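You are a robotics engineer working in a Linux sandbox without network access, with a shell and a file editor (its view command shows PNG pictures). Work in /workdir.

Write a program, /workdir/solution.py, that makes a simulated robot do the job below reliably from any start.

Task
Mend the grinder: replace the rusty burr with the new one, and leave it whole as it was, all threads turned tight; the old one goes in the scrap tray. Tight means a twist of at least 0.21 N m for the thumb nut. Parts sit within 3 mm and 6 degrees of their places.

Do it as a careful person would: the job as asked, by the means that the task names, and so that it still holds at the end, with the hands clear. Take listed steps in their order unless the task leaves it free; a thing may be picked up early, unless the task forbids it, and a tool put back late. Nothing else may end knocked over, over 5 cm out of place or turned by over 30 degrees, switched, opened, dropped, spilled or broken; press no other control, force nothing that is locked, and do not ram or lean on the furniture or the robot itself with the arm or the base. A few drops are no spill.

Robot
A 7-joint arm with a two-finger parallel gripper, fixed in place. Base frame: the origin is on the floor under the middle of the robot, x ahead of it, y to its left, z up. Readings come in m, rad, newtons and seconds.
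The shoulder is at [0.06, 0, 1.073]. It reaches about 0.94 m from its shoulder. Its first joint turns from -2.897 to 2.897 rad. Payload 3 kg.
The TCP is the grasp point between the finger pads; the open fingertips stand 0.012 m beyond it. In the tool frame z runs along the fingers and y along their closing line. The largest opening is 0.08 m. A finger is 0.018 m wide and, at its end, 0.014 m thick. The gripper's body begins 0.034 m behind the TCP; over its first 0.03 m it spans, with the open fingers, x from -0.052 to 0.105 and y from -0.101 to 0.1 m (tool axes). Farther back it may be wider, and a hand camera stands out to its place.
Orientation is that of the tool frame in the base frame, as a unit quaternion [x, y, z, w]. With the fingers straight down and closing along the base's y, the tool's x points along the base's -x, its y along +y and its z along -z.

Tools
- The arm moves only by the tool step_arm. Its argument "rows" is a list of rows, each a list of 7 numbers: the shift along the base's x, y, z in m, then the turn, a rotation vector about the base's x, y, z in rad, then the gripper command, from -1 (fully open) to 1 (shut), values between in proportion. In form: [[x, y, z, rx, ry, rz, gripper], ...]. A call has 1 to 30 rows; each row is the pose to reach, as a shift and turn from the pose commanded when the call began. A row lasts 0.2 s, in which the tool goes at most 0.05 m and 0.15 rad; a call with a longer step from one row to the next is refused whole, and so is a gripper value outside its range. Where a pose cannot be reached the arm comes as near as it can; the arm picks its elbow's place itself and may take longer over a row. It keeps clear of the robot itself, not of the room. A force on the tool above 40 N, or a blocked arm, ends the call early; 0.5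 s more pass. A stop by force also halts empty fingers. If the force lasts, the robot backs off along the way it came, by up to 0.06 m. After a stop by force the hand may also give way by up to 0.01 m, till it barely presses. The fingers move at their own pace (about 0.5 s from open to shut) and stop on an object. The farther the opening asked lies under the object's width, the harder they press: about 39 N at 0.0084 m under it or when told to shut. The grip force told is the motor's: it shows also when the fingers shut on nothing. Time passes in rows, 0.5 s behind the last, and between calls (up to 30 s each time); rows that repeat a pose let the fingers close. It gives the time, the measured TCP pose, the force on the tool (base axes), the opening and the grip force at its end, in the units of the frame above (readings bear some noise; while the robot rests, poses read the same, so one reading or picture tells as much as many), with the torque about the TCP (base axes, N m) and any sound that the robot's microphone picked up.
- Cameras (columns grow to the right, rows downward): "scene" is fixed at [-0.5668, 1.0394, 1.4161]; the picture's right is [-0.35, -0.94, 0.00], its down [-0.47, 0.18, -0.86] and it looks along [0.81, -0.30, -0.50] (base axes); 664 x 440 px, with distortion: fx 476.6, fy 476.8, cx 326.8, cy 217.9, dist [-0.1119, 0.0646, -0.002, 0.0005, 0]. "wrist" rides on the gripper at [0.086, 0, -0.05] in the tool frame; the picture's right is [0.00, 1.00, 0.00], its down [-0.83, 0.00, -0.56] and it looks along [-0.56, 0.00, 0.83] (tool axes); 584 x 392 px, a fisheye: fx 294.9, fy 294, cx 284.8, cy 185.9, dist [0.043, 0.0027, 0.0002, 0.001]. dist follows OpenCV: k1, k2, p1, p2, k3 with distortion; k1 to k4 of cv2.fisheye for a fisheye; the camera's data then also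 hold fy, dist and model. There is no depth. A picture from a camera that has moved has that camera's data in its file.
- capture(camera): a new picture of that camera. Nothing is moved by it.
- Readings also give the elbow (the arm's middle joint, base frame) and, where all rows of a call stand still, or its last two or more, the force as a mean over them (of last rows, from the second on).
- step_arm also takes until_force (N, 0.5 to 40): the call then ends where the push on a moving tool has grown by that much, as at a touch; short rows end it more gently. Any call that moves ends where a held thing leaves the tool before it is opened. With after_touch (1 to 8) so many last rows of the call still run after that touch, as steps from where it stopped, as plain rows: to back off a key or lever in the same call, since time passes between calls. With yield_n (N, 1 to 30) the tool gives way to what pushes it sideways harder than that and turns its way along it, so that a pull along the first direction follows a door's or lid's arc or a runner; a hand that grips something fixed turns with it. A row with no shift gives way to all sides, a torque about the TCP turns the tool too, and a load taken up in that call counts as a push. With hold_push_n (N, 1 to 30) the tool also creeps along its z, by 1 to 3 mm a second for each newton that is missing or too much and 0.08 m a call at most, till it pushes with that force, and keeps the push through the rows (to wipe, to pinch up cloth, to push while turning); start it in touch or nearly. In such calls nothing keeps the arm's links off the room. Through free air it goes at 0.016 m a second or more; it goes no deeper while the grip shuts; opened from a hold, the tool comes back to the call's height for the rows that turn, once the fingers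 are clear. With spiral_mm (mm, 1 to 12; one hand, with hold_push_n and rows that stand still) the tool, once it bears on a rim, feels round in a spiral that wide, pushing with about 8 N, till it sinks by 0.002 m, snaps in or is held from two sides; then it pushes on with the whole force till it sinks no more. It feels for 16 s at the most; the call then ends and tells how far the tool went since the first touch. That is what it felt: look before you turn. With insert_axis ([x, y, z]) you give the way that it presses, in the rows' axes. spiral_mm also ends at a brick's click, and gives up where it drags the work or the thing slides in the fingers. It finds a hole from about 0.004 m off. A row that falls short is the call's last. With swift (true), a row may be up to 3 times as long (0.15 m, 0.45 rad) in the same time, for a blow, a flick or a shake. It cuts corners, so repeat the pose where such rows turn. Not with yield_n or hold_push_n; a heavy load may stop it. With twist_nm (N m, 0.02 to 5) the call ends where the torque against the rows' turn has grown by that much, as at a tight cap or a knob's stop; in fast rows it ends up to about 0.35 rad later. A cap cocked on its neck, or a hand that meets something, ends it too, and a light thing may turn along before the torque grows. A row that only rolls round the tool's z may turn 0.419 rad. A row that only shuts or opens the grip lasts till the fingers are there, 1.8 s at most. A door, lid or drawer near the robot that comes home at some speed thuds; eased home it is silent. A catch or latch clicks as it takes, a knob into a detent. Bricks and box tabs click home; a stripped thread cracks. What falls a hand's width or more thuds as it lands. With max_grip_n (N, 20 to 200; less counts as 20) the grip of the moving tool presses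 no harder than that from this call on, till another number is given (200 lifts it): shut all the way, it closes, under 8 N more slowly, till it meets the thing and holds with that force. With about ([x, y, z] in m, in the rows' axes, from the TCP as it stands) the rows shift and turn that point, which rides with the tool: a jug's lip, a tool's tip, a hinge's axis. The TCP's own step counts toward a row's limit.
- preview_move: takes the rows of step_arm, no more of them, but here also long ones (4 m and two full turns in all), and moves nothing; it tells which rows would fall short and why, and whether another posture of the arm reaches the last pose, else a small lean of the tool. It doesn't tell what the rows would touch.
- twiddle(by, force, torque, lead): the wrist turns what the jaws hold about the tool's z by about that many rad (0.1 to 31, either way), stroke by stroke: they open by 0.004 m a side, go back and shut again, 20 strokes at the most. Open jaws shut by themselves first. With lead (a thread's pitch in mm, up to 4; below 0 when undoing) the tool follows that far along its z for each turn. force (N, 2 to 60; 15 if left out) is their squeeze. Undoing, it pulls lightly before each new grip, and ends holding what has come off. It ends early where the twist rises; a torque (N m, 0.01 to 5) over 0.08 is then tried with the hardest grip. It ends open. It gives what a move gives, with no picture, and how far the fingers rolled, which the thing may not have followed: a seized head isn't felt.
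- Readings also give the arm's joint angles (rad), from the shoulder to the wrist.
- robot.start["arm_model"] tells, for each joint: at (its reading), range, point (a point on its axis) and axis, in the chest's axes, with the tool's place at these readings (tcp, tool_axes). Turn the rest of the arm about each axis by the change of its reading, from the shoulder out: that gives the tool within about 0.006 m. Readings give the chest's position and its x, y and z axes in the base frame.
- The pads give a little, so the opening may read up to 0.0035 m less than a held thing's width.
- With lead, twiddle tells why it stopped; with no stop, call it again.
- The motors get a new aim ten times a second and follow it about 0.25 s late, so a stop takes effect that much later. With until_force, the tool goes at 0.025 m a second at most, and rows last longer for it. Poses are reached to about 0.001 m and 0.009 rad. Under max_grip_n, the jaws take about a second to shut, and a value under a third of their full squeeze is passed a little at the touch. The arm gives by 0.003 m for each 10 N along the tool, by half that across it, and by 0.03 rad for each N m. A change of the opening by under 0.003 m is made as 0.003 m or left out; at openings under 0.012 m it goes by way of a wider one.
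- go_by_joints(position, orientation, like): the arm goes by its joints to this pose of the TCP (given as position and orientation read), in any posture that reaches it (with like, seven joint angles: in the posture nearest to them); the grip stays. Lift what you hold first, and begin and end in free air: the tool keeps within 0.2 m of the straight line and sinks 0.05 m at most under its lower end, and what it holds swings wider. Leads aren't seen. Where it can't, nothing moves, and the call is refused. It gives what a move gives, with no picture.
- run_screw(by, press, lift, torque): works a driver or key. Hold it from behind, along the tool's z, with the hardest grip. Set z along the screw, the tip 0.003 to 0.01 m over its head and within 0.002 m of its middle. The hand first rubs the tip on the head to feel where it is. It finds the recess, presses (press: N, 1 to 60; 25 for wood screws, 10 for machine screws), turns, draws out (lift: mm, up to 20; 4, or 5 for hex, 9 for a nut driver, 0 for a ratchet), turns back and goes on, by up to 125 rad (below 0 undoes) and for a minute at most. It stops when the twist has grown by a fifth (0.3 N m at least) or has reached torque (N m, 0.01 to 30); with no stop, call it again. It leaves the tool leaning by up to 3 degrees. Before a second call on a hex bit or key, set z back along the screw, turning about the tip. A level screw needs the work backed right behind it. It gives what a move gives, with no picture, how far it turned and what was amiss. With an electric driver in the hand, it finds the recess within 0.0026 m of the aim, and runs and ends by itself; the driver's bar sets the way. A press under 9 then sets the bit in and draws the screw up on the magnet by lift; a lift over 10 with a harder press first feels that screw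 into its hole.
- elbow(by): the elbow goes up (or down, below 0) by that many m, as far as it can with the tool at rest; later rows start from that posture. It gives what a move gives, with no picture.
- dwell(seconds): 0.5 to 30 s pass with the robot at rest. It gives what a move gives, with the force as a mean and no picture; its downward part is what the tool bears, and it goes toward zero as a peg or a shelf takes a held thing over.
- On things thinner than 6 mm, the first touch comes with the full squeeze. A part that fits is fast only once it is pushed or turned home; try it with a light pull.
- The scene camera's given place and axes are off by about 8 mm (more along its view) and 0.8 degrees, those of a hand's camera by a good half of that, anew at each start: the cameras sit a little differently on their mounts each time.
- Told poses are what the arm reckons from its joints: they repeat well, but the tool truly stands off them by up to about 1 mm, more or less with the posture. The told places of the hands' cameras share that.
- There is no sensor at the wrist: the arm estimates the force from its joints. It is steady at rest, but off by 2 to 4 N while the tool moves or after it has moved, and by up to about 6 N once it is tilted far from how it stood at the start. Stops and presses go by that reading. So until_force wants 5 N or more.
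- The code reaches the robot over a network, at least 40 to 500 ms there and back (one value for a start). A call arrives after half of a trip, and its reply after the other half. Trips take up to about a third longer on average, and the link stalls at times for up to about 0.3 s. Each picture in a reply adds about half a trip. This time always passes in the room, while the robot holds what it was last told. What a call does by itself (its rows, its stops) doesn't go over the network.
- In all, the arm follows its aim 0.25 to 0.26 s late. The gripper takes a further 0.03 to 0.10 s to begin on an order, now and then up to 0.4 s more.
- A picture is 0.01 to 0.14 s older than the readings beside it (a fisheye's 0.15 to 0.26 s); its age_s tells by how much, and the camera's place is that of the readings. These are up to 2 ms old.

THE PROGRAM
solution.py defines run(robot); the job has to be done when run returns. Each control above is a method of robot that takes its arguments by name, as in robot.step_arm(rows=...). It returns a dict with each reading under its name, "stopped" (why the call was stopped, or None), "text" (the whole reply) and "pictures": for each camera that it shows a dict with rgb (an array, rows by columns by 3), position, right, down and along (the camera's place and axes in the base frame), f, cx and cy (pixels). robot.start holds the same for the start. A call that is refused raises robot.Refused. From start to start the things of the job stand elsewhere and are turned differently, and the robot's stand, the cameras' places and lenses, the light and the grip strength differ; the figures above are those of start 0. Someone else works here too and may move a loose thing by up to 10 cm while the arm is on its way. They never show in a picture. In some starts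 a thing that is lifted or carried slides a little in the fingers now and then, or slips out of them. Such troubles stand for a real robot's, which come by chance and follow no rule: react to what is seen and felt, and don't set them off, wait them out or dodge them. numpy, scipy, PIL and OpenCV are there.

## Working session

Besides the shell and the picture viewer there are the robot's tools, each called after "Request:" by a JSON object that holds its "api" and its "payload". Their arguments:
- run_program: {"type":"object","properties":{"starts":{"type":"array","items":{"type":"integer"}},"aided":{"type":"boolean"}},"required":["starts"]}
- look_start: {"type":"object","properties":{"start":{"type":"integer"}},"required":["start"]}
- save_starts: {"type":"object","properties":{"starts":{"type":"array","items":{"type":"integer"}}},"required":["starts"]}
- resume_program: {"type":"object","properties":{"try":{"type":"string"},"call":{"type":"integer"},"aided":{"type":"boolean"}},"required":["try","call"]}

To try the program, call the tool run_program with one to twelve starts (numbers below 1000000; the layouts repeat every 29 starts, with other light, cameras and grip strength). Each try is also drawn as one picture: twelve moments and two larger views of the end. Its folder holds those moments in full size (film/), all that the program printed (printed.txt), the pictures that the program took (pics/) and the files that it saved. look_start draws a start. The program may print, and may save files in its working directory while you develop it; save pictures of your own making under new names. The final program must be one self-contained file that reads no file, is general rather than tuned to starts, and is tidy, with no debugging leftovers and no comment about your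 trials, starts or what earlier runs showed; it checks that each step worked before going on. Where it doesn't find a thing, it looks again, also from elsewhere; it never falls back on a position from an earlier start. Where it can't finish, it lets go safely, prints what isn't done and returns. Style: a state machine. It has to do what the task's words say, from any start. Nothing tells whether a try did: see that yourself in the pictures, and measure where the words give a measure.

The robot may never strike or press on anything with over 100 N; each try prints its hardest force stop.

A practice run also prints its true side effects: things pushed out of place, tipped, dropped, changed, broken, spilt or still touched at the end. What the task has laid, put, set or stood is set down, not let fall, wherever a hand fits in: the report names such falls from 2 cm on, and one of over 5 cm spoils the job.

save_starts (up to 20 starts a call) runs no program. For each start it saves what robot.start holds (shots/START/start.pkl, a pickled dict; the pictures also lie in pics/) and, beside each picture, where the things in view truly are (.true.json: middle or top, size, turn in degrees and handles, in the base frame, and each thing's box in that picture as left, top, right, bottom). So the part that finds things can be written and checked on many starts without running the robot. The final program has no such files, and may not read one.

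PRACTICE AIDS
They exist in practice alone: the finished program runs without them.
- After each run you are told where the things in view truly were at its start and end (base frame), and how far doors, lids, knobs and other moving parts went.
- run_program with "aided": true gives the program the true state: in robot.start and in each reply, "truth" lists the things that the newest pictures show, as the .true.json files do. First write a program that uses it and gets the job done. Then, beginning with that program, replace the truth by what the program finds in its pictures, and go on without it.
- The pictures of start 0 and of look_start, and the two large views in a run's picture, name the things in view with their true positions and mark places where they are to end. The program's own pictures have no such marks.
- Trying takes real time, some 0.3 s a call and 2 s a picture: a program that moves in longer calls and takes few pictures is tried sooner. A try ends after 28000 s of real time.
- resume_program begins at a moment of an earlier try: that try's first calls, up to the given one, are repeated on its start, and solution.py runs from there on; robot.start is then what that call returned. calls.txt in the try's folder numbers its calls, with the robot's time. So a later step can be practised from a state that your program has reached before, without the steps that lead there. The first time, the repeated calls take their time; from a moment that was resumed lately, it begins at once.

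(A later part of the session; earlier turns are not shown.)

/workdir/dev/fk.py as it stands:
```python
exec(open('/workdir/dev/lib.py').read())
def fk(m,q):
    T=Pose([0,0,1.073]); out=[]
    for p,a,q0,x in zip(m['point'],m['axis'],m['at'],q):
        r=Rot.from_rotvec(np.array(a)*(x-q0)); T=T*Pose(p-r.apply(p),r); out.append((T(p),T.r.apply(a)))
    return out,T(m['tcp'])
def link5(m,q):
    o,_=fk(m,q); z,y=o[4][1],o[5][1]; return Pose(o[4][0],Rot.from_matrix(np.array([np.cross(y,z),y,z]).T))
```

```bash
cd /workdir && cat src/40_arm.py && cat dev/x.py dev/e19.py dev/t8.py
```

```text
# --------------------------------------------------------------------- arm

class Trouble(Exception):
    """A step did not go as it should."""


class HeldBack(Trouble):
    """The hand, or what it holds, is caught on something."""


class Shifted(Trouble):
    """The table is no longer as it was surveyed."""


def bearing(point):
    return azimuth(point - SHOULDER)


def hand_angles(tool):
    """Split a tool orientation into a swing (x, y) and a yaw within the wrist's range."""
    q = (tool.r * FINGERS_DOWN.inv()).as_quat()
    middle = bearing(tool.p) + WRIST_MIDDLE
    yaw = middle + wrap(2 * np.arctan2(q[2], q[3]) - middle)
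    return np.r_[(tool.r * hand_turn(yaw).inv()).as_rotvec()[:2], yaw]


def wrist_twist(tool):
    return abs(hand_angles(tool)[2] - bearing(tool.p) - WRIST_MIDDLE)


class Posture:
    """How the arm stands, with its elbow up, when the tool has a given pose."""

    def __init__(self, tool):
        upper, lower = np.hypot(UPPER_ARM, ELBOW_OFFSET), np.hypot(LOWER_ARM, ELBOW_OFFSET)
        cosine, sine = np.cos(WRIST_ROLLS)[:, None], np.sin(WRIST_ROLLS)[:, None]
        out, hinge = sine * tool.m[:, 1] - cosine * tool.m[:, 0], sine * tool.m[:, 0] + cosine * tool.m[:, 1]
        wrist = tool.p - HAND_LENGTH * tool.axis - WRIST_OFFSET * out - SHOULDER
        span, pan = np.clip(length(wrist), 0.1, upper + lower - 1e-6), azimuth(wrist.T)
        drop = np.arccos(wrist[:, 2] / length(wrist))
        pitches = [drop + side * (np.arccos((near ** 2 + span ** 2 - far ** 2) / (2 * near * span))
                                  + np.arcsin(ELBOW_OFFSET / near))
                   for side, near, far in ((-1, upper, lower), (1, lower, upper))]
        along = np.c_[np.sin(pitches[1]) * np.cos(pan), np.sin(pitches[1]) * np.sin(pan), np.cos(pitches[1])]
        askew, bend = np.abs((along * hinge).sum(1)), np.arctan2((along * out).sum(1), along @ tool.axis)
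        i = np.argmin(askew - 0.05 * bend)
        upright = Rot.from_euler("ZY", [pan[i], pitches[1][i]])
        roll = azimuth(upright.inv().apply(hinge[i]))
        self.joints = [pan[i], pitches[0][i], 0.0, pitches[1][i] - pitches[0][i], roll, bend[i], WRIST_ROLLS[i]]
        self.forearm = Pose(SHOULDER + wrist[i], upright * spin(roll))
        self.slack = upper + lower - length(wrist[i])
        self.possible = -2 * MM < self.slack < 0.46 and askew[i] < 0.05 and abs(roll) < 2.6 and -0.4 < bend[i] < 2.2


def strain(tool):
    """How awkward a tool pose is for the arm; infinite where it is out of reach."""
    posture, twist = Posture(tool), wrist_twist(tool)
    if twist > WRIST_SPAN or not posture.possible:
        return np.inf
    roll, bend = posture.joints[4:6]
    return (0.15 * twist + 0.3 * abs(roll) + 3 * max(0.55 - bend, 0)
            + 25 * max(0.05 - posture.slack, posture.slack - 0.38, 0))


def within_reach(tool):
    """The tool pose, drawn in toward the shoulder if it is too far out."""
    return tool.moved(heading(bearing(tool.p)) * 1.1 * min(Posture(tool).slack - 2 * MM, 0))


def way_between(start, end, stride):
    a, b = hand_angles(start), hand_angles(end)
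    count = int(max(length(end.p - start.p) / stride, length(b - a) / 0.13)) + 1
    poses = []
    for share in np.arange(1, count + 1) / count:
        x, y, yaw = a + share * (b - a)
        poses.append(Pose(start.p + share * (end.p - start.p), Rot.from_rotvec([x, y, 0]) * hand_turn(yaw)))
    return poses


class Arm:
    """The robot's controls, its latest readings and what it holds."""

    def __init__(self, robot):
        self.robot, self.mount, self.grip = robot, Mount(), -1.0
        self.held, self.in_hand = None, None
        self._note(robot.start)

    def _note(self, reply):
        self.pose = Pose(reply["position"], Rot.from_quat(reply["orientation"]))
        self.opening, self.twist, self.joints = reply["opening"], reply["wrist_torque"][2], reply["joint angles"]
        return reply

    def call(self, control, **arguments):
        try:
            return self._note(getattr(self.robot, control)(**arguments))
        except self.robot.Refused as refusal:
            raise Trouble(f"{control} was refused: {refusal}") from refusal

    def riders(self, tool):
        """The hand and what it holds, as (shape, pose) pairs at that tool pose."""
        return [(hand_shape(self.opening), tool)] + ([(self.held.shape, tool * self.in_hand)] if self.held else [])

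    def look(self):
        return View(self.robot.capture(camera="wrist")["pictures"]["wrist"], self.mount, self.riders(self.pose))

    def jaws_empty(self):
        return self.opening < (1 - self.grip) * 0.04 + 0.004

    def rows(self, steps, **options):
        """Run rows of six numbers with the present grip; gives why they were stopped."""
        reply = self.call("step_arm", rows=[[*map(float, step), self.grip] for step in steps], **options)
        if self.held and self.jaws_empty():
            raise Trouble(f"the {self.held.name} has slipped out of the fingers")
        if "leant on" in reply["text"] and steps[-1][2] <= 0:
            raise Trouble("the arm has touched something")
        return reply["stopped"]

    def jaws(self, width):
        grip = float(np.clip(1 - width / 0.04, -1, 1))
        if grip != self.grip:
            self.grip = grip
            self.rows(np.zeros((2, 6)))

    def release(self, width):
        self.held = None
        self.jaws(width)

    def go(self, *goals, stride=0.04, rest=1, careful_below=0.0):
        """Move through free air along straight lines; under a given height, slowly."""
        poses = [self.pose]
        for goal in goals:
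            for pose in way_between(poses[-1], goal, stride):
                poses += way_between(poses[-1], pose, 0.012) if pose.p[2] < careful_below else [pose]
        for first in range(1, len(poses), 28):
            start, leg = self.pose, poses[first:first + 28]
            stopped = self.rows([[*(pose.p - start.p), *(pose.r * start.r.inv()).as_rotvec()]
                                 for pose in leg + leg[-1:] * rest])
            miss = self.pose.inv() * leg[-1]
            if stopped or length(miss.p) > 0.012 or miss.r.magnitude() > 0.1:
                raise Trouble(f"the arm did not arrive ({stopped or 'out of reach'})")

    def aim(self, goal):
        """Make a short, exact move."""
        self.go(goal, stride=0.012)
        shift, turn = goal.p - self.pose.p, (goal.r * self.pose.r.inv()).as_rotvec()
        if length(shift[:2]) > 0.5 * MM or length(turn) > 0.7 * DEG:
            self.rows([0.6 * np.r_[shift, turn]] * 2)

    def lift(self, z):
        """Go straight up, unless the hand is held back."""
        rise = z - self.pose.p[2]
        count = min(int(rise / 0.014) + 1, 28)
        if rise > MM and self.rows([[0, 0, rise * min(k / count, 1), 0, 0, 0] for k in range(1, count + 2)], until_force=11):
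            raise HeldBack("the hand was held back on its way up")

    def lower(self, z, stride=0.004):
        """Go straight down until z or until the hand bears on something; gives how far it is from z."""
        while True:
            before = self.pose.p[2]
            count = min(int(abs(before - z) / stride) + 1, 30)
            stopped = self.rows([[0, 0, (z - before) * k / count, 0, 0, 0] for k in range(1, count + 1)], until_force=7)
            if not stopped or before - self.pose.p[2] < 1.5 * MM or self.pose.p[2] < z + MM:
                return self.pose.p[2] - z

    def feel_for_hole(self):
        self.rows(np.zeros((2, 6)), hold_push_n=7, spiral_mm=4, insert_axis=[0, 0, -1])

    def roll(self, angle, pace=0.4, rise=0.0, **options):
        """Turn about the vertical, by pace in each row; gives why it was stopped."""
        count, axis = int(abs(angle) / pace) + 1, -self.pose.axis
        return self.rows([np.r_[UP * rise, axis * angle] * k / count for k in range(1, count + 1)], **options)

    def tug(self):
        """Pull lightly; gives whether what is gripped comes along."""
        z = self.pose.p[2]
        self.rows([[0, 0, 4 * MM, 0, 0, 0]] * 2)
        came = self.pose.p[2] - z > 1.3 * MM
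        if not came:
            self.rows([[0, 0, -4 * MM, 0, 0, 0]])
        return came

    def awry(self):
        """Whether the forearm lies much otherwise than the planning takes it to."""
        forearm = Rot.from_euler("ZYZ", self.joints[:3]) * Rot.from_euler("YZ", self.joints[3:5])
        return (forearm.inv() * Posture(self.pose).forearm.r).magnitude() > 0.35

    def compose(self):
        """Take the planned posture, with the tool where it is."""
        self.call("go_by_joints", position=self.pose.p.tolist(), orientation=self.pose.r.as_quat().tolist(),
                  like=[float(angle) for angle in Posture(self.pose).joints])
np.set_printoptions(precision=2,suppress=True,linewidth=200)
def last(a): return [o for _,_,o in a.robot.log if 'position' in o][-1]
def st(a,tag,*ns):
    o=last(a)
    print(tag,'#%d'%(len(a.robot.log)-1),a.pose.p*1e3,'q7 %.2f'%a.wrist,'F',o['wrist_force'],'Tz',o['wrist_torque'][2],'op',o['opening'],(o['stopped'] or '')[:50],o.get('sound') or '',*[(lambda t:t and (t['centre'],t['yaw'],t['tilt']))(a.robot.truth.get(n)) for n in ns])
NB=('thumb nut','hand grinder body')
def P(xy,z,yaw,lean=0): return Pose([xy[0],xy[1],z],hand_turn(yaw,lean))
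def hop(a,g,z=0.97): a.go(a.pose.at(z),g.at(z),g)
def run(robot):
    a=Arm(robot); a.grip=0.6; N=NB+('grinder crank',)
    a.jaws(.038); a.roll(np.pi/2); st(a,'start',*N)
    for k in range(14):
        a.jaws(.016); y=a.pose.yaw; s=a.roll(-np.pi,.11,-.0005,twist_nm=.2)
        if k<2 or k>9 or s: st(a,'roll %d %.0f'%(k,(y-a.pose.yaw)%(2*np.pi)/DEG),*N)
        if s: break
        a.jaws(.038); a.roll(np.pi)
    a.jaws(.038); T=[a.twist]; a.jaws(.016)
    for k in range(36):
        a.roll(-.8*DEG); T.append(a.twist)
        if a.twist-T[0]>.36: break
    a.jaws(.038); print(T,a.twist); st(a,'end',*N)
    a.lift(1.0); a.call('elbow',by=-.08); print(a.joints,a.awry(),last(a)['t']); st(a,'e')
    a.compose(); print(a.joints,a.awry(),last(a)['t']); st(a,'c')
exec(open('/workdir/dev/fk.py').read())
for run in sorted(glob.glob('/workdir/runs/027*')):
    L=pickle.load(open(run+'/log.pkl','rb')); d=[]
    for i,(n,k,o) in enumerate(L):
        if 'position' not in o: continue
        t=Pose(o['position'],Rot.from_quat(o['orientation'])); P=Posture(t); q=o['joint angles']; F=link5(L[0][2]['arm_model'],q)
        fr=Rot.from_euler("ZYZ", q[:3]) * Rot.from_euler("YZ", q[3:5]); assert (fr.inv()*F.r).magnitude()<.02
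        d.append((fr.inv()*P.forearm.r).magnitude())
        if i==25: print(np.array(q),np.array(P.joints),(F.p-P.forearm.p)*1e3)
    print(np.percentile(d,[25,50,75,90]))
t0=time.time(); [strain(t) for _ in range(200)]; print((time.time()-t0)*5,'ms',len(FOREARM.skin),len(hand_shape(.05).skin))
for r in(.4,.5,.6,.7,.76,.8,.85):
    print(r,np.array([strain(gripping(np.array([.06+r,0,.826]),y*DEG,48*DEG)) for y in range(-90,200,22)]).round(1))
V=loadrun('027_start3'); b=Bench(); ims=[]
for i in(20,22,24,26):
    t=V[i].truth['hand grinder body']; p=tpose(t,.18); f,p=refine([V[i]],b.grinder(),p,leeway(2,0,0,2))
    ims.append(overlay(V[i],[(b.grinder(),p)],300,half=45,centre=p([.084,0,.18])))
show(ims,4)
```

```bash
cd /workdir && cat src/50_bench.py src/60_skills.py
```

```text
# ------------------------------------------------------------- the workplace

@dataclass(eq=False)
class Part:
    """A part of the grinder, how it is handled and where it is."""

    name: str
    shape: Shape
    colour: Callable
    seat: float                 # its foot's height over the grinder's
    hold: float                 # the grip's height over its foot
    width: float                # between the jaws
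    gape: float                 # the opening with which the jaws pass it
    handle: tuple               # where it is gripped when it has fallen over
    handle_width: float
    lean: float = 0.0           # the lean that keeps the hand clear of the shaft
    keyed: bool = False         # whether its direction matters
    bored: bool = False         # whether it shows a dark bore when it stands
    pose: Pose = None           # where it was last seen off the grinder
    lost: bool = False
    proud: float = 0.0          # how far it stands above its seat
    amiss: bool = False         # it is on the shaft, but has to be fitted anew


class Bench:
    """Where the things are, and the planning that follows from it."""

    def __init__(self):
        low = dict(seat=0.084, hold=0.022, lean=48 * DEG, bored=True)
        burr = dict(width=0.029, gape=0.05, handle=(0, 0, 0.012), handle_width=0.029, **low)
        self.rusty = Part("rusty burr", BURR, is_rust, **burr)
        self.burr = Part("new burr", BURR, is_steel, lost=True, **burr)
        self.ring = Part("ring burr", RING, is_steel, width=0.049, gape=0.07,
                         handle=(0, 0, 0.016), handle_width=0.049, **low)
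        self.hopper = Part("hopper", HOPPER, is_brass, seat=0.108, hold=0.045, width=0.022, gape=0.036,
                           handle=(0, 0, 0.006), handle_width=0.058, keyed=True)
        self.crank = Part("crank", CRANK, is_dark, seat=0.156, hold=0.011, width=0.022, gape=0.044,
                          handle=(0.084, 0, 0.026), handle_width=0.025, keyed=True)
        self.nut = Part("thumb nut", NUT, is_brass, seat=0.169, hold=0.011, width=0.027, gape=0.046,
                        handle=(0, 0, 0.009), handle_width=0.027)
        self.order = [self.burr, self.ring, self.hopper, self.crank, self.nut]
        self.stack = [self.rusty] + self.order[1:]
        self.loose = [self.burr]
        self.level, self.spoilt_spots = TABLE_HEIGHT, []
        self.table = self.body = self.tray = self.board = None

    def sound(self):
        """Whether all that is on the shaft may stay there."""
        return all(part is due and not part.amiss for part, due in zip(self.stack, self.order))

    def due(self):
        """The part that is to be fitted next, if any."""
        return self.order[len(self.stack)] if self.sound() and len(self.stack) < len(self.order) else None

    def seat(self, part):
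        return self.body.raised(part.seat + part.proud)

    def grinder(self):
        """The outline of the body with the parts that show on it."""
        shape = BODY
        for part in self.stack[2:] or self.stack:
            shape = shape.joined(part.shape, part.seat + part.proud)
        return shape

    def things(self, skip=None):
        """All that is known to stand on the table, as (shape, pose) pairs."""
        things = [(BODY, self.body), (TRAY, self.tray), (BOARD, self.board)]
        things += [(part.shape, self.seat(part)) for part in self.stack if self.body and part is not skip]
        things += [(part.shape, part.pose) for part in self.loose if not part.lost and part is not skip]
        return [(shape, pose) for shape, pose in things if pose]

    def relief(self, skip=None):
        """A map of heights.  Clutter that is none of the known things counts as tall."""
        chart = heights(self.things(skip), self.level)
        known = grown(heights(self.things(), self.level) > self.level + MM, 12)
        chart[self.table.clutter & ~known] = self.level + 0.2
        return chart

    def reliefs(self, skip=None):
        """The map of heights with ever wider margins round the things."""
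        chart = self.relief(skip)
        return [chart] + [grown(chart, cells) for cells in (1, 2, 4)]

    def in_tray(self, part):
        if part not in self.loose or part.lost:
            return False
        return bool((np.abs(self.tray.local(part.pose(part.shape.middle))) < [0.055, 0.04, 0.03]).all())

    def seat_grasp(self, part):
        """The tool pose that holds a part in its seat."""
        yaws = self.body.yaw + np.array([0, np.pi]) if part.keyed else bearing(self.body.p) + np.arange(24) * 15 * DEG
        tools = [gripping(self.seat(part).p + UP * part.hold, yaw, part.lean) for yaw in yaws]
        return min(tools, key=strain if part.lean else wrist_twist)

    def grasp(self, part, reliefs=None):
        """The best tool pose to pick a loose part up, as (cost, pose)."""
        reliefs = reliefs or self.reliefs(part)
        return cheapest((cost + trouble_at(tool, part.gape, reliefs), tool) for cost, tool in grasps(part, part.pose))

    def free_spots(self, part):
        """Level places that are in nobody's way."""
        chart = self.relief(part)
        flat = (grown(chart, 4) + grown(-chart, 4) < MM) & (chart < self.level + 0.01) & shrunk(self.table.top, 9)
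        flat &= shrunk(grown(self.table.bare, 2), 3) | (chart > self.level + 0.006)
        later = [(self.grasp(other)[1], other.gape) for other in self.loose if not other.lost and other is not self.rusty]
        if self.rusty in self.stack:
            later.append((self.tray_placing(self.rusty, usual_hold(self.rusty))[1], self.rusty.gape))
        taken = heights([(TRAY, self.tray), *self.spoilt_spots], self.level) > self.level + MM
        for tool, gape in later:
            if tool:
                skin = tool(hand_shape(gape).skin)
                taken |= filled_hull(cells_of(skin[skin[:, 2] < max(self.level + 0.07, tool.p[2])]))
        return flat & ~grown(taken, 4)

    def tray_placing(self, part, in_hand):
        reliefs = self.reliefs(part)
        spots = [self.tray([x, y, TRAY_FLOOR]) for x in (0, -0.015, 0.015) for y in (0, -0.008, 0.008)]
        return cheapest((cost + 20 * length(spot - spots[0]) + trouble_at(tool, part.gape, reliefs), tool)
                        for spot in spots for cost, tool in placings(part, in_hand, spot))

    def parking(self, part, in_hand, near):
        """The best tool pose to set the held part down where it can be picked up again."""
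        reliefs, free = self.reliefs(part), self.free_spots(part)
        spots = GRID[::4, ::4][shrunk(free, 3)[::4, ::4]]
        spots[:, 2] = read_map(reliefs[0], spots)
        detours = 8 * length((spots - near)[:, :2]) + 1.0 * ~read_map(shrunk(self.table.top, 20), spots)
        best = (np.inf, None)
        for detour, spot in sorted(zip(detours, spots), key=lambda pair: pair[0])[:400]:
            if detour + 0.3 > best[0]:
                break
            for cost, tool in placings(part, in_hand, spot):
                cost += detour + strain(tool)
                if cost < best[0] and read_map(free, (tool * in_hand)(part.shape.skin)).all():
                    cost += crowding(tool, part.gape, reliefs)
                    if cost < best[0] and not holds_as_usual(part, in_hand):
                        standing = Pose(spot, spin((tool * in_hand).yaw))
                        cost += min(trouble_at(again, part.gape, reliefs) for extra, again in grasps(part, standing) if not extra)
                    best = cheapest([best, (cost, tool)])
        return best

    def vantage(self, point, yaw, distance):
        """A free tool pose from which the camera looks at the point, as nearly as may be with that yaw."""
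        chart = grown(self.relief(), 5) + 0.02
        options = []
        for turn in np.arange(-3, 3.1, 0.3):
            for back in np.arange(0, 0.25, 0.04):
                tool = Pose(point, hand_turn(yaw + turn)) * Pose(-LENS - (distance + back) * SIGHT)
                if stretch(tool) < 0.7 and strain(tool) < np.inf:
                    options.append((abs(turn) + 5 * back, tool))
        for _, tool in sorted(options, key=lambda pair: pair[0]):
            if crowding(tool, 0.08, [chart]) == 0:
                return tool
        raise Trouble("a place cannot be looked at")


def cheapest(options):
    """The (cost, thing) pair of the least cost; the thing is None if none is feasible."""
    return min([(np.inf, None), *options], key=lambda pair: pair[0])


def heights(things, level):
    chart = np.full((CELLS, CELLS), level, np.float32)
    clouds = [pose(cloud) for shape, pose in things for cloud in shape.solids]
    for cloud in sorted(clouds, key=lambda points: points[:, 2].max()):
        cv2.fillConvexPoly(chart, cv2.convexHull(cells_of(cloud)), max(cloud[:, 2].max(), level))
    return chart


def crowding(tool, opening, reliefs):
    """A cost for each margin that the hand intrudes on; infinite where it would touch."""
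    skin = hand_shape(opening).skin
    cloud = tool(skin)
    under = cloud[:, 2] - np.where(skin[:, 2] < -0.03, 6 * MM, -0.5 * MM)
    columns, rows = cells_of(cloud).T
    hits = [(under < chart[rows, columns]).any() for chart in reliefs]
    return sum(cost for cost, hit in zip((np.inf, 3.0, 1.0, 0.7), hits) if hit)


def trouble_at(tool, opening, reliefs):
    cost = strain(tool)
    return cost + crowding(tool, opening, reliefs) if cost < np.inf else cost


def gripping(point, yaw, lean):
    """The tool pose that grips at a point."""
    return Pose(point, hand_turn(yaw, lean)) * Pose(-GRIP_POINT)


def usual_hold(part):
    """The part's pose in the tool frame when it is held ready for its seat."""
    return gripping(UP * part.hold, 0.0, part.lean).inv()


def upright_lean(in_hand):
    """The lean of the hand at which the held part stands upright."""
    return np.arctan2(in_hand.axis[0], -in_hand.axis[2])


def holds_as_usual(part, in_hand):
    return abs(upright_lean(in_hand) - part.lean) < 5 * DEG and length(in_hand(UP * part.hold) - GRIP_POINT) < 5 * MM


def grasps(part, pose):
    """(cost, tool pose) pairs for a part at that pose.  Those at no cost hold it ready for its seat."""
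    low, high = LEAN_LIMITS
    if 6 * DEG < pose.tilt < 170 * DEG:
        yaws = azimuth(pose.axis) + np.array([0, np.pi])
    else:
        yaws = pose.yaw + (np.array([0, np.pi]) if part.keyed else np.arange(24) * 15 * DEG)
    fallen = pose.tilt > 40 * DEG
    point = pose(part.handle) if fallen else pose(UP * part.hold)
    for yaw in yaws:
        tilt = np.arctan2(pose.axis @ heading(yaw), pose.axis[2])
        if low <= part.lean + tilt <= high + 3 * DEG and not fallen:
            yield 0.0, gripping(point, yaw, part.lean + tilt)
        for lean in (0.0, low, high / 2, high) if fallen or not part.keyed else ():
            upright = wrap(lean - tilt)
            left_over = abs(upright - np.clip(upright, low, high))
            yield 3.5 + 3 * left_over + 0.5 * abs(lean), gripping(point, yaw, lean)


def placings(part, in_hand, spot):
    """(cost, tool pose) pairs that rest the held part on the spot, as upright as the hand allows."""
    upright = np.clip(upright_lean(in_hand), *LEAN_LIMITS)
    for cost, lean in [(0.0, upright)] + ([(1.0, 0.7 * upright)] if abs(upright) > 20 * DEG else []):
        held = Pose(r=hand_turn(0, lean)) * in_hand
        foot = at_height(held(UP * part.hold), held(part.shape.skin)[:, 2].min())
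        for yaw in bearing(spot) + np.arange(16) * np.pi / 8:
            yield cost, Pose(spot - spin(yaw).apply(foot), hand_turn(yaw, lean))


# ------------------------------------------------------------------ skills

def resting_turns(part):
    """The ways a part may rest: (standing or leaning, fallen over)."""
    about = np.arange(24) * 15 * DEG

    def tipped(angle, axis=(0, 1, 0), every=1):
        return [spin(yaw) * Rot.from_rotvec(np.multiply(axis, angle * DEG)) for yaw in about[::every]]

    if part.shape is CRANK:
        return [turn * spin(more * DEG) for turn in tipped(0) for more in (0, 5, 10)], \
            tipped(88, (1, 0, 0)) + tipped(-88, (1, 0, 0))
    if part.shape is HOPPER:
        return tipped(0)[:12], tipped(68) + tipped(180, every=24)
    return tipped(0, every=24) + tipped(22, every=3), tipped(90) + tipped(180, every=24)


class Hands:
    """Moves and looks that several steps of the job share."""

    def __init__(self, robot):
        self.arm, self.bench = Arm(robot), Bench()

    def travel(self, goal):
        """Go up, across as low as the things in the way allow, and down."""
        arm, bench = self.arm, self.bench
        if goal is None:
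            raise Shifted("there is no room for the hand")
        floor = 0.03 if arm.held else 0.08 if length((goal.p - arm.pose.p)[:2]) < 0.1 else 0.2
        chart = np.maximum(grown(bench.relief(), 5), bench.level + floor) + 0.014
        skin = np.vstack([pose(shape.skin) for shape, pose in arm.riders(Pose())])
        way = [arm.pose] + way_between(arm.pose, goal.at(arm.pose.p[2]), 0.036)
        need = [tool.p[2] + (read_map(chart, tool(skin)) - tool(skin)[:, 2]).max() for tool in way]
        need = np.maximum(ndimage.maximum_filter1d(need, 3), min(arm.pose.p[2], goal.p[2]))
        need = np.minimum(np.maximum.accumulate(need), np.maximum.accumulate(need[::-1])[::-1])
        arm.go(*[tool.at(z) for tool, z in zip(way, need)], goal, rest=2, careful_below=bench.level + 0.17)

    def approach(self, tool, height):
        self.travel(tool and tool.raised(height))
        return self.arm.look()

    def look_round(self, point, distance, turns=(-0.8, 0.8)):
        """Pictures of a place from the side that faces away from the grinder."""
        inward = (self.bench.body.p - point)[:2]
        yaw = azimuth(inward) if 0.03 < length(inward) < 0.2 else bearing(point) + WRIST_MIDDLE
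        self.arm.jaws(0.08)
        tools = [self.bench.vantage(point, yaw + turn, distance) for turn in turns]
        tools.sort(key=lambda tool: abs(hand_angles(tool)[2] - hand_angles(self.arm.pose)[2]))
        return [self.approach(tool, 0.0) for tool in tools]

    def follow_body(self, view):
        """Bring the grinder's pose up to date."""
        bench = self.bench
        fit, pose = locate([view], bench.grinder(), spun(bench.body, (0, -3, 3)), 12 * MM, leeway(3, 0, 0, 2))
        if fit < 0.3:
            raise Shifted("the grinder is not where it was")
        bench.body = pose

    def follow_part(self, part, view):
        """Bring a loose part's pose up to date; gives whether it is still there."""
        guesses = spun(part.pose, (0, -4, 4) if part.keyed else (0,))
        fit, pose = locate([view], part.shape, guesses, 12 * MM, leeway(2, 0.7, 0.5, 4), self.bench.things(part))
        part.lost = fit < 0.36 or not self.looks_like(part, pose, [view])
        if not part.lost:
            part.pose = pose
        return not part.lost

    def follow_hold(self, view):
        """See whether the held part has slid in the fingers."""
        arm = self.arm
        view.hand, riding = view.hand[:1], view.hand
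        slides = [Pose(-UP * drop * MM) * arm.pose * Pose(r=Rot.from_rotvec([0, tip * DEG, 0])) * arm.in_hand
                  for drop, tip in ((0, 0), (4, 0), (8, 0), (2, 7), (2, -7))]
        slack = [1.0 * MM, 0.6 * MM, 1.5 * MM, 0.3 * DEG, 3 * DEG, 0.5 * DEG]
        fits = [refine([view], arm.held.shape, pose, slack, pivot=pose.local(arm.pose.p), reaches=(7, 4, 2.5, 1.5, 1.5))
                for pose in slides]
        fit, pose = best_fit([(fits[0][0] + 0.06, fits[0][1])] + fits[1:])
        if fit > 0.35:
            arm.in_hand = arm.pose.inv() * pose
        view.hand = riding

    def looks_like(self, part, pose, views):
        """Whether the colours at that pose are the part's."""
        for view in views:
            inside = view.cover([(part.shape, pose)]) & ~view.cover(view.hand)
            alike = inside.any() and self.bench.table.shows(view, part.colour)[inside].mean() > 0.35
            if alike and part.bored and pose.tilt < 40 * DEG and length((pose.p - self.bench.body.p)[:2]) > 0.015:
                mouth = view.project(pose([[2 * part.shape.middle]]))
                alike = sample(view.colour, mouth)[0, 0, 2] < self.bench.table.colour[2] - 0.5
            if alike:
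                return True
        return False

    def examine(self, part, place):
        """Look closely for a part at a place; gives (agreement, pose)."""
        bench, size = self.bench, length(np.ptp(part.shape.skin, axis=0))
        views = self.look_round(place + UP * 0.015, 0.15 + 0.7 * size)
        nearby = bench.relief()[length((GRID - place)[..., :2]) < 0.02]
        levels = np.unique(np.round(np.percentile(nearby, [10, 80]), 3))
        fits = []
        for turns, doubt in zip(resting_turns(part), (0.0, 0.04)):
            guesses = [Pose(at_height(place - turn.apply(part.shape.middle), level - turn.apply(part.shape.skin)[:, 2].min()), turn)
                       for turn in turns for level in levels]
            for _, guess in search(views, part.shape, guesses, 0.4 * size, bench.things(), keep=6):
                fit, pose = refine(views, part.shape, guess, leeway(5, 5, 12, 12), bench.things(), reaches=(6, 4, 3, 2, 1.5, 1.5))
                if self.looks_like(part, pose, views):
                    fits.append((fit - doubt, pose))
        fit, pose = best_fit(fits)
        if pose and pose.tilt < 7 * DEG:
            fit, pose = refine(views, part.shape, Pose(pose.p, spin(pose.yaw)), leeway(3, 3, 0, 5), bench.things())
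        return fit, pose

    def inspect_seat(self, part, views):
        """Look for a part on the shaft.  If it is there, it joins the stack; gives whether it is."""
        bench = self.bench
        seat, others = bench.body.raised(part.seat), [(bench.grinder(), bench.body)]
        sag = Pose(r=Rot.from_rotvec([0, 5 * DEG * (part is bench.crank), 0]))
        guesses = [seat.raised(height) * sag for height in np.arange(0, SHAFT_TOP - part.seat + MM, 2.5 * MM)]
        fit, pose = locate(views, part.shape, guesses, 3 * MM, leeway(1.5, 3, 3, 6), others, keep=3)
        if fit < 0.3 or not self.looks_like(part, pose, views):
            return False
        part.proud = max(pose.p[2] - seat.p[2], 0.0)
        part.amiss = part.proud > 3 * MM + THREAD_LENGTH * (part is bench.nut)
        if not part.amiss and part is not bench.nut:
            part.proud = 0.0
        bench.stack.append(part)
        return True

    def straddle(self, part, tool):
        """Bring the open jaws down round a part."""
        arm = self.arm
        arm.jaws(part.gape)
        arm.aim(tool.at(max(arm.pose.p[2] - 0.02, tool.p[2] + 0.025)))
        if arm.lower(tool.p[2], 0.005) > 3 * MM:
            raise Trouble(f"the fingers met something on their way to the {part.name}")

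    def clamp(self, part, pose):
        """Shut the jaws on a part that is at that pose."""
        arm = self.arm
        width = part.width if pose.tilt < 40 * DEG else part.handle_width
        arm.jaws(width - SQUEEZE)
        if abs(arm.opening - width) > 3.5 * MM:
            arm.jaws(part.gape)
            raise Trouble(f"the jaws did not close on the {part.name}")
        held = arm.pose.inv() * pose
        if not part.keyed:
            held = held * Pose(r=spin(azimuth(held.m[1]) - np.pi / 2))
            held.p[1] = 0.0
        arm.held, arm.in_hand = part, held

    def set_down(self, tool):
        """Lower the held part until it rests, let go and see that it stays."""
        arm, bench, part = self.arm, self.bench, self.arm.held
        self.travel(tool and tool.raised(0.018))
        if arm.lower(tool.p[2] - 0.006, 0.003) > 0.016:
            bench.spoilt_spots.append((part.shape, tool * arm.in_hand))
            raise Shifted(f"something is in the way of the {part.name}")
        pose = tool * arm.in_hand
        part.pose = Pose(at_height(pose.p, pose(part.shape.skin)[:, 2].min()), spin(pose.yaw))
        bench.loose.append(part)
        arm.release(max(part.gape, arm.opening + 0.012))
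        arm.lift(tool.p[2] + 0.06)
        self.follow_part(part, arm.look())

    def feel_nut_top(self):
        """Touch the thumb nut with the shut fingers; gives the height of its top."""
        arm, tool = self.arm, self.bench.seat_grasp(self.bench.nut)
        self.travel(tool.raised(0.04))
        arm.jaws(0.0)
        if arm.lower(tool.p[2] + 0.004, 0.002) < 2 * MM:
            raise Shifted("the fingers did not meet the thumb nut")
        top = arm.pose.p[2] - FINGERTIP
        arm.lift(top + 0.04)
        arm.jaws(self.bench.nut.gape)
        return top

    def nut_twist(self):
        """Turn the nut on slowly until it resists firmly; gives by how much the twist falls as it is let go."""
        arm, nut, idle = self.arm, self.bench.nut, self.arm.twist
        arm.jaws(nut.width - SQUEEZE)
        for _ in range(36):
            arm.roll(-0.8 * DEG)
            if arm.twist - idle > 1.7 * TIGHT:
                break
        loaded = arm.twist
        arm.jaws(nut.gape)
        return loaded - arm.twist

    def crank_skew(self):
        """How far the crank is turned against the body."""
        bench, crank = self.bench, self.bench.crank
        views = self.look_round(bench.seat(crank)([0.02, 0, 0]), 0.17)
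        upper = [(part.shape, bench.seat(part)) for part in bench.stack[2:]]
        fit, body = locate(views, BODY, spun(bench.body, (0, -3, 3)), 12 * MM, leeway(3, 0, 0, 3), upper)
        if fit < 0.25:
            raise Shifted("the grinder is not where it was")
        bench.body = body
        _, pose = best_fit(refine(views, CRANK, guess, leeway(0.5, 0.5, 0.5, 3), bench.things(crank), pivot=0 * UP)
                           for guess in spun(bench.seat(crank), (-7, -3.5, 0, 3.5)))
        return wrap(pose.yaw - body.yaw)
```

```bash
cd /workdir && cat src/70_job.py dev/trace.py dev/rec.py dev/ed.py
```

```text
# --------------------------------------------------------------------- job

class State(Enum):
    SURVEY = auto()
    CALIBRATE = auto()
    CHOOSE = auto()
    SEARCH = auto()
    UNSCREW = auto()
    TAKE_OFF = auto()
    PICK_UP = auto()
    SET_ASIDE = auto()
    SCRAP = auto()
    FIT = auto()
    TIGHTEN = auto()
    CHECK = auto()
    RECOVER = auto()
    GIVE_UP = auto()
    DONE = auto()


class Job(Hands):
    """The state machine.  Each state is the method of its name and gives the next state."""

    MOST_STEPS = 200
    MOST_TROUBLES = 16

    def __init__(self, robot):
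        super().__init__(robot)
        self.survey_views, self.surveys, self.troubles = [], 0, 0
        self.nut_top = None
        self.surveyed = self.tight = False

    def run(self):
        state, steps = State.SURVEY, 0
        while state is not State.DONE:
            steps += 1
            try:
                state = getattr(self, state.name.lower())()
            except Trouble as trouble:
                print(f"{state.name.lower()}: {trouble}")
                self.troubles += 1
                self.surveyed &= not isinstance(trouble, Shifted)
                state = State.RECOVER
            if state is not State.DONE and (steps > self.MOST_STEPS or self.troubles > self.MOST_TROUBLES):
                state = State.GIVE_UP

    def choose(self):
        """Decide from the state of the work what comes next."""
        bench, held = self.bench, self.arm.held
        if not self.surveyed:
            return State.SURVEY
        if self.nut_top is None:
            return State.CALIBRATE
        if held is bench.rusty:
            return State.SCRAP
        if held:
            return State.FIT if held is bench.due() and holds_as_usual(held, self.arm.in_hand) else State.SET_ASIDE
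        if any(part.lost for part in bench.loose):
            return State.SEARCH
        if not bench.sound():
            return State.UNSCREW if bench.stack[-1] is bench.nut else State.TAKE_OFF
        if bench.due() or not bench.in_tray(bench.rusty):
            return State.PICK_UP
        return State.CHECK if self.tight else State.TIGHTEN

    def sweep(self, radius, bearings):
        """Pictures from high over the table, along an arc."""
        if len(bearings) and bearing(self.arm.pose.p) > np.mean(bearings):
            bearings = bearings[::-1]
        views = []
        for angle in bearings:
            place = at_height(SHOULDER + radius * heading(angle), self.bench.level + 0.39)
            self.arm.go(Pose(place, hand_turn(angle, 0.3 if radius < 0.6 else 0.1)), stride=0.045, rest=2)
            views.append(self.arm.look())
        return views

    def survey(self):
        """Find the table, the grinder, the scrap tray and the board; each time from other places."""
        bench, shift = self.bench, (0, 12, -12)[self.surveys % 3]
        wider = 30 * min(self.surveys, 2) * (bench.tray is None)
        self.surveys += 1
        bearings = (np.arange(-20 - wider, 101 + wider, 30) + shift) * DEG
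        views = self.sweep(0.55, bearings)
        top = Table(views, bench.level).top
        views += self.sweep(0.69, [a for a in bearings[1:] - 15 * DEG if read_map(top, SHOULDER + 0.69 * heading(a))])
        self.survey_views = views
        self.chart()
        yaws = range(0, 360, 10) if bench.crank in bench.stack else np.arange(-40, 41, 8) + bench.body.yaw / DEG
        fit, body = best_fit(
            locate([view], bench.grinder(), spun(Pose(at_height(place, bench.level)), yaws), 0.06,
                   leeway(10, 5 * (self.nut_top is None), 0, 10), keep=3)
            for place in bench.table.dark_places(views)
            for view in nearest_views(views, at_height(place, bench.level + 0.12), 3))
        if fit < 0.42:
            raise Shifted("the grinder was not found")
        bench.body, self.surveyed = body, True
        return State.CHOOSE

    def chart(self):
        """Lay the survey's pictures out and find the tray and the board in them."""
        bench, views = self.bench, self.survey_views
        bench.table = Table(views, bench.level)
        found = []
        for shape, colour, height in ((TRAY, is_red, 0.015), (BOARD, is_wood, 0.008)):
            guess = bench.table.oblong(views, colour, height)
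            fit, pose = best_fit(locate([view], shape, spun(guess, (0, -4, 4, -8, 8, 90)), 0.03, leeway(10, 0, 0, 6))
                                 for view in (nearest_views(views, guess.p, 2) if guess else []))
            found.append(pose if fit > 0.4 else None)
        bench.tray, bench.board = found[0] or bench.tray, found[1] or bench.board
        if found[0] is None:
            raise Shifted("the scrap tray was not found")

    def calibrate(self):
        """Learn the camera's true mount from views of the grinder, and the heights from a touch."""
        arm, bench = self.arm, self.bench
        angle, radius = bearing(bench.body.p), min(length((bench.body.p - SHOULDER)[:2]), 0.76)
        views = []
        for back, height, yaw, lean in ((0.03, 0.3, -1.0, 0), (0, 0.23, -1.0, 0), (0, 0.23, 0.6, 0), (0, 0.23, 2.2, 0),
                                        (0, 0.245, 2.7, 0.84), (0.06, 0.28, 2.7, 0.84)):
            place = at_height(SHOULDER + (radius - back) * heading(angle), bench.level + height)
            arm.go(Pose(place, hand_turn(angle + yaw, lean)), rest=2)
            views.append(arm.look())
        fit, bench.body = calibrate(views, bench.grinder(), bench.body.at(bench.level), 10 * MM)
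        if fit < 0.35:
            arm.mount.error = np.zeros(6)
            raise Shifted("the views of the grinder do not agree")
        self.nut_top = self.feel_nut_top()
        bench.level = self.nut_top - NUT_TOP
        _, bench.body = calibrate(views, bench.grinder(), bench.body.at(bench.level), 0.0)
        self.chart()
        return State.CHOOSE

    def search(self):
        """Find a part: first round where it was last seen, then all over the table."""
        bench = self.bench
        part = next(part for part in bench.loose if part.lost)
        views = self.survey_views
        if part.pose:
            last, part.pose = part.pose.p, None
            if length((last - bench.body.p)[:2]) < 0.04:
                if self.inspect_seat(part, self.look_round(bench.body.p + UP * (part.seat + 0.02), 0.18)):
                    bench.loose.remove(part)
                    part.lost = False
                    return State.CHOOSE
            views = self.look_round(at_height(last, bench.level), 0.32, (-1.6, 0, 1.6))
        places = bench.table.odd_places(views, [thing for thing in bench.things() if thing[0] not in (TRAY, BOARD)], 10)
        places = [at_height(place, bench.level) for place in places]
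        odds = [self.likeness(part, place, views) - 0.03 * rank for rank, place in enumerate(places)]
        for index in np.argsort(odds)[::-1][:3]:
            fit, pose = self.examine(part, places[index])
            if fit > 0.4:
                part.pose, part.lost = pose, False
                return State.CHOOSE
        raise Shifted(f"the {part.name} was not found")

    def likeness(self, part, place, views):
        """How much a place, seen from afar, looks like the part."""
        views = nearest_views(views, place + UP * 0.02, 2)
        guesses = spun(Pose(place + UP * 0.004), range(0, 360, 15) if part.keyed else (0,))
        fits = [locate([view], part.shape, guesses, 0.02 + part.shape.middle[0], leeway(10, 4, 12, 10)) for view in views]
        return np.mean([fit + 0.3 * self.looks_like(part, pose, [view]) for view, (fit, pose) in zip(views, fits) if pose] or [0])

    def reach_seat(self, part):
        """Look at the grinder and bring the open jaws round a part on its shaft."""
        bench = self.bench
        self.arm.jaws(part.gape)
        tool = bench.seat_grasp(part)
        self.follow_body(self.approach(tool.at(bench.level + SHAFT_TOP), 0.05))
        self.straddle(part, bench.seat_grasp(part))

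    def draw_off(self):
        """Lift the gripped top part clear of the shaft."""
        arm, bench = self.arm, self.bench
        part, z = bench.stack.pop(), arm.pose.p[2]
        if not arm.lift(bench.level + SHAFT_TOP + part.hold + 0.016):
            arm.lower(z)
            arm.release(part.gape)
            bench.stack.append(part)
            raise Trouble(f"the {part.name} catches on the shaft")
        part.proud, part.amiss = 0.0, False
        self.follow_body(arm.look())

    def unscrew(self):
        """Undo the thumb nut by half turns, and try after each whether it is free."""
        arm, nut = self.arm, self.bench.nut
        self.tight = False
        self.reach_seat(nut)
        for stroke in range(16):
            arm.roll(-np.pi if stroke else -np.pi / 2)
            self.clamp(nut, arm.pose * usual_hold(nut))
            arm.roll(np.pi, PITCH / 2)
            if arm.tug():
                self.draw_off()
                return State.CHOOSE
            arm.release(nut.width + 0.011)
            nut.proud = min(nut.proud + PITCH / 2, THREAD_LENGTH)
        raise Trouble("the thumb nut does not come off")

    def take_off(self):
        part = self.bench.stack[-1]
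        self.reach_seat(part)
        self.clamp(part, self.bench.seat(part))
        self.draw_off()
        return State.CHOOSE

    def pick_up(self):
        arm, bench = self.arm, self.bench
        part = bench.due() if bench.in_tray(bench.rusty) else bench.rusty
        before, (_, tool) = part.pose, bench.grasp(part)
        arm.jaws(part.gape)
        if not self.follow_part(part, self.approach(tool, 0.055)):
            raise Trouble(f"the {part.name} is not where it was")
        part.lost = True
        self.straddle(part, part.pose * before.inv() * tool)
        self.clamp(part, part.pose)
        bench.loose.remove(part)
        part.lost = False
        return State.CHOOSE

    def set_aside(self):
        arm, bench = self.arm, self.bench
        self.follow_hold(arm.look())
        self.set_down(bench.parking(arm.held, arm.in_hand, arm.pose.p)[1])
        return State.CHOOSE

    def scrap(self):
        """Set the rusty burr down in the tray."""
        arm, bench = self.arm, self.bench
        view = self.approach(bench.tray_placing(arm.held, arm.in_hand)[1], 0.04)
        self.follow_hold(view)
        fit, pose = locate([view], TRAY, spun(bench.tray, (0, -4, 4)), 0.015, leeway(5, 0, 0, 4))
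        if fit < 0.25:
            raise Shifted("the scrap tray is not where it was")
        bench.tray = pose
        self.set_down(bench.tray_placing(arm.held, arm.in_hand)[1])
        return State.CHOOSE

    def seating(self, part):
        """The tool pose that puts the held part, as it lies in the fingers, in its seat."""
        arm, bench = self.arm, self.bench
        yaw = bench.body.yaw if part.keyed else (bench.seat_grasp(part) * arm.in_hand).yaw
        foot = Pose(bench.seat(part).p + UP * THREAD_LENGTH * (part is bench.nut), spin(yaw))
        ways = spun(foot, (0, 180) if part is bench.hopper else (0,))
        return min((way * arm.in_hand.inv() for way in ways), key=wrist_twist)

    def fit(self):
        """Thread the held part on the shaft, feeling for the way where it catches."""
        arm, bench, part = self.arm, self.bench, self.arm.held
        clear = bench.level + SHAFT_TOP + part.hold + GRIP_POINT[2]
        if strain(self.seating(part)) == np.inf:
            return State.SET_ASIDE
        view = self.approach(self.seating(part).at(clear), 0.022)
        self.follow_hold(view)
        self.follow_body(view)
        if not holds_as_usual(part, arm.in_hand):
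            return State.SET_ASIDE
        tool = self.seating(part)
        arm.aim(tool.at(clear + 0.008))
        for _ in range(5):
            short = arm.lower(tool.p[2] - 4 * MM, 0.002 if part.hold < 0.02 else 0.004) - 4 * MM
            if short < 2.2 * MM:
                break
            arm.feel_for_hole()
        if short > 4 * MM:
            print(f"fit: the {part.name} does not go home; it is gripped anew")
            bench.stack.append(part)
            part.proud, part.amiss = short, True
            self.draw_off()
            return State.SET_ASIDE
        part.pose, part.lost = arm.pose * arm.in_hand, True
        bench.loose.append(part)
        arm.release(part.gape)
        if part is bench.nut:
            arm.screw(1)
        arm.lift(bench.level + SHAFT_TOP + 0.045)
        views = [arm.look()] + self.look_round(bench.seat(part).p + UP * 0.02, 0.17, (0.0,))
        if self.inspect_seat(part, views):
            bench.loose.remove(part)
            part.lost = False
        return State.CHOOSE

    def tighten(self):
        """Run the nut down, and turn it on until the measured twist is well over what is asked."""
        arm, nut = self.arm, self.bench.nut
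        self.reach_seat(nut)
        if not any(arm.screw(2) for _ in range(5)):
            nut.amiss = True
            raise Trouble("the thumb nut does not take")
        nut.proud = 0.0
        for _ in range(6):
            twist = self.nut_twist()
            if twist > 1.4 * TIGHT:
                print(f"the thumb nut is tight at {twist:.2f} N m")
                self.tight = True
                arm.lift(self.nut_top + 0.04)
                return State.CHOOSE
        raise Trouble(f"the thumb nut takes only {twist:.2f} N m")

    def check(self):
        """If the nut is as low as it was, every part under it is home."""
        self.crank_skew()
        proud = self.feel_nut_top() - self.nut_top
        if abs(proud) > 2 * MM:
            self.bench.burr.amiss = True
            raise Trouble(f"the thumb nut stands {proud / MM:.1f} mm higher than it did")
        self.retire()
        print(f"the grinder is mended; its nut is within {abs(proud) / MM:.1f} mm of its old height")
        return State.DONE

    def retire(self):
        angle, z = bearing(self.arm.pose.p), self.bench.level + 0.26
        self.arm.lift(z)
        self.arm.go(Pose(at_height(SHOULDER + 0.45 * heading(angle), z + 0.12), hand_turn(angle)))

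    def recover(self):
        """Note what was dropped and raise the hand clear of the work."""
        arm, part = self.arm, self.arm.held
        if part and arm.jaws_empty():
            part.pose, part.lost = arm.pose * arm.in_hand, True
            self.bench.loose.append(part)
            arm.release(part.gape)
        if not arm.lift(self.bench.level + SHAFT_TOP + 0.06):
            raise Trouble("the hand is held back")
        arm.raise_elbow()
        return State.CHOOSE

    def give_up(self):
        arm, bench = self.arm, self.bench
        for step in (self.recover, lambda: arm.held and self.set_aside(), self.retire):
            try:
                step()
            except Trouble as trouble:
                print(f"give up: {trouble}")
        left = [f"fit the {part.name}" for part in bench.order if part not in bench.stack or not bench.sound()]
        left += [] if bench.in_tray(bench.rusty) else ["put the rusty burr in the scrap tray"]
        print("not done:", ", ".join(left + ["check the assembly" if self.tight else "tighten the thumb nut"]))
        return State.DONE


def run(robot):
    Job(robot).run()


# ---- dev trace
np.set_printoptions(precision=1,suppress=True,linewidth=200)
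_tf=open('trace.txt','w')
_TN={'new burr':('new burr',.015),'rusty burr':('rusty burr',.015),'ring burr':('ring burr',.016),'hopper':('bean hopper',.024),'crank':('grinder crank',.019),'thumb nut':('thumb nut',.009)}
_J=[None]
def _p(*a):
    j=_J[0]; print('#%d'%(len(j.arm.robot.log)-1),*a,file=_tf,flush=True)
def _err(part,pose):
    if pose is None: return 'none'
    t=_J[0].arm.robot.truth.get(_TN[part.name][0]); c=pose([.043*(part.name=='crank'),0,_TN[part.name][1]])
    s='%s tilt %.1f'%(c*1e3,pose.tilt/DEG)
    return s+(' | err %s tilt %s'%((c-t['centre'])*1e3,t['tilt'])+(' dyaw %.1f'%(wrap(pose.yaw-t['yaw']*DEG)/DEG) if part.keyed else '') if t else '')
_last={}
def _keep(n):
    f=globals()[n]
    def g(*a,**k):
        r=f(*a,**k); _last[n]=r; return r
    globals()[n]=g
for _n in('locate','best_fit','calibrate'): _keep(_n)
def _wrap(c,n,fn):
    f=getattr(c,n)
    def g(s,*a,**k):
        if isinstance(s,Job): _J[0]=s
        try: r=f(s,*a,**k)
        except Trouble as e:
            _p(n,'TROUBLE',e,'%.2f'%_last.get('best_fit',[0])[0]); raise
        m=fn(s,r,*a)
        if m is not None: _p(n,m)
        return r
    setattr(c,n,g)
def _body(s):
    t=s.arm.robot.truth.get('hand grinder body'); b=s.bench.body
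    return '%s %.1f'%(b.p*1e3,b.yaw/DEG)+(' | err %s %.1f'%((b.p-t['centre']+UP*.09)*1e3,wrap(b.yaw-t['yaw']*DEG)/DEG) if t else '')
def _t(s): return [o['t'] for _,_,o in s.arm.robot.log if 't' in o][-1]
for _s in State:
    if _s.name not in('DONE','CHOOSE','SURVEY','CALIBRATE'): _wrap(Job,_s.name.lower(),lambda s,r:'== done t %.0f'%_t(s))
_wrap(Job,'survey',lambda s,r:'%.2f '%_last['best_fit'][0]+_body(s))
_wrap(Job,'calibrate',lambda s,r:'%.2f '%_last['calibrate'][0]+_body(s)+' mount %s'%(s.arm.mount.error*1e3))
_wrap(Hands,'follow_body',lambda s,r,v:'%.2f '%_last['locate'][0]+_body(s))
_wrap(Hands,'follow_part',lambda s,r,p,v:'%s %s %.2f '%(p.name,r,_last['locate'][0])+_err(p,_last['locate'][1]))
_wrap(Hands,'follow_hold',lambda s,r,v:'%s %.2f off %s lean %.1f '%(s.arm.held.name,_last['best_fit'][0],s.arm.pose.r.apply(s.arm.in_hand(UP*s.arm.held.hold)-GRIP_POINT)*1e3,upright_lean(s.arm.in_hand)/DEG)+_err(s.arm.held,s.arm.pose*s.arm.in_hand).split('tilt',1)[1])
_wrap(Hands,'examine',lambda s,r,p,pl,*a:'%s %.2f '%(p.name,r[0])+_err(p,r[1]))
_wrap(Hands,'inspect_seat',lambda s,r,p,v:'%s %s %.2f amiss %s '%(p.name,r,_last['locate'][0],p.amiss)+_err(p,_last['locate'][1]))
_wrap(Hands,'nut_twist',lambda s,r:'%.2f'%r)
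_wrap(Hands,'crank_skew',lambda s,r:'%.1f fit %.2f body %.2f '%(r/DEG,_last['best_fit'][0],_last['locate'][0])+_body(s)+' true %s'%[s.arm.robot.truth.get(n,{}).get('yaw') for n in('hand grinder body','grinder crank')])
_wrap(Hands,'feel_nut_top',lambda s,r:'%.4f'%r)
_wrap(Arm,'feel_for_hole',lambda s,r:'%s'%(s.pose.p*1e3))
_wrap(Arm,'lower',lambda s,r,*a:'%.1f %s'%(r*1e3,s.pose.p*1e3) if s.held else None)
_wrap(Bench,'parking',lambda s,r,p,*a:'%s cost %.1f'%(p.name,r[0]))


# ---- dev recorder
import pickle as _pk
class _Rec:
    def __init__(s, robot):
        s._r=robot; s.start=robot.start; s.Refused=robot.Refused; s.log=[('start',{},robot.start)]; s.truth={}; s._t(robot.start)
    def _t(s,o):
        for x in o.get('truth') or []: s.truth[x['name']]=x
    def __getattr__(s,n):
        f=getattr(s._r,n)
        def g(**kw):
            try: o=f(**kw)
            except s.Refused as e:
                s.log.append((n,kw,{'refused':str(e)})); raise
            s.log.append((n,kw,o)); s._t(o); return o
        return g
_run=run
def run(robot):
    r=_Rec(robot)
    try: _run(r)
    finally: _pk.dump(r.log,open('log.pkl','wb'))
def sub(f,a,b):
    f='/workdir/'+f; s=open(f).read(); assert s.count(a)==1,(f,a,s.count(a)); open(f,'w').write(s.replace(a,b))
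def between(f,a,b,new):
    f='/workdir/'+f; s=open(f).read(); i=s.index(a); j=s.index(b,i+1) if b else len(s); open(f,'w').write(s[:i]+new+s[j:])
```

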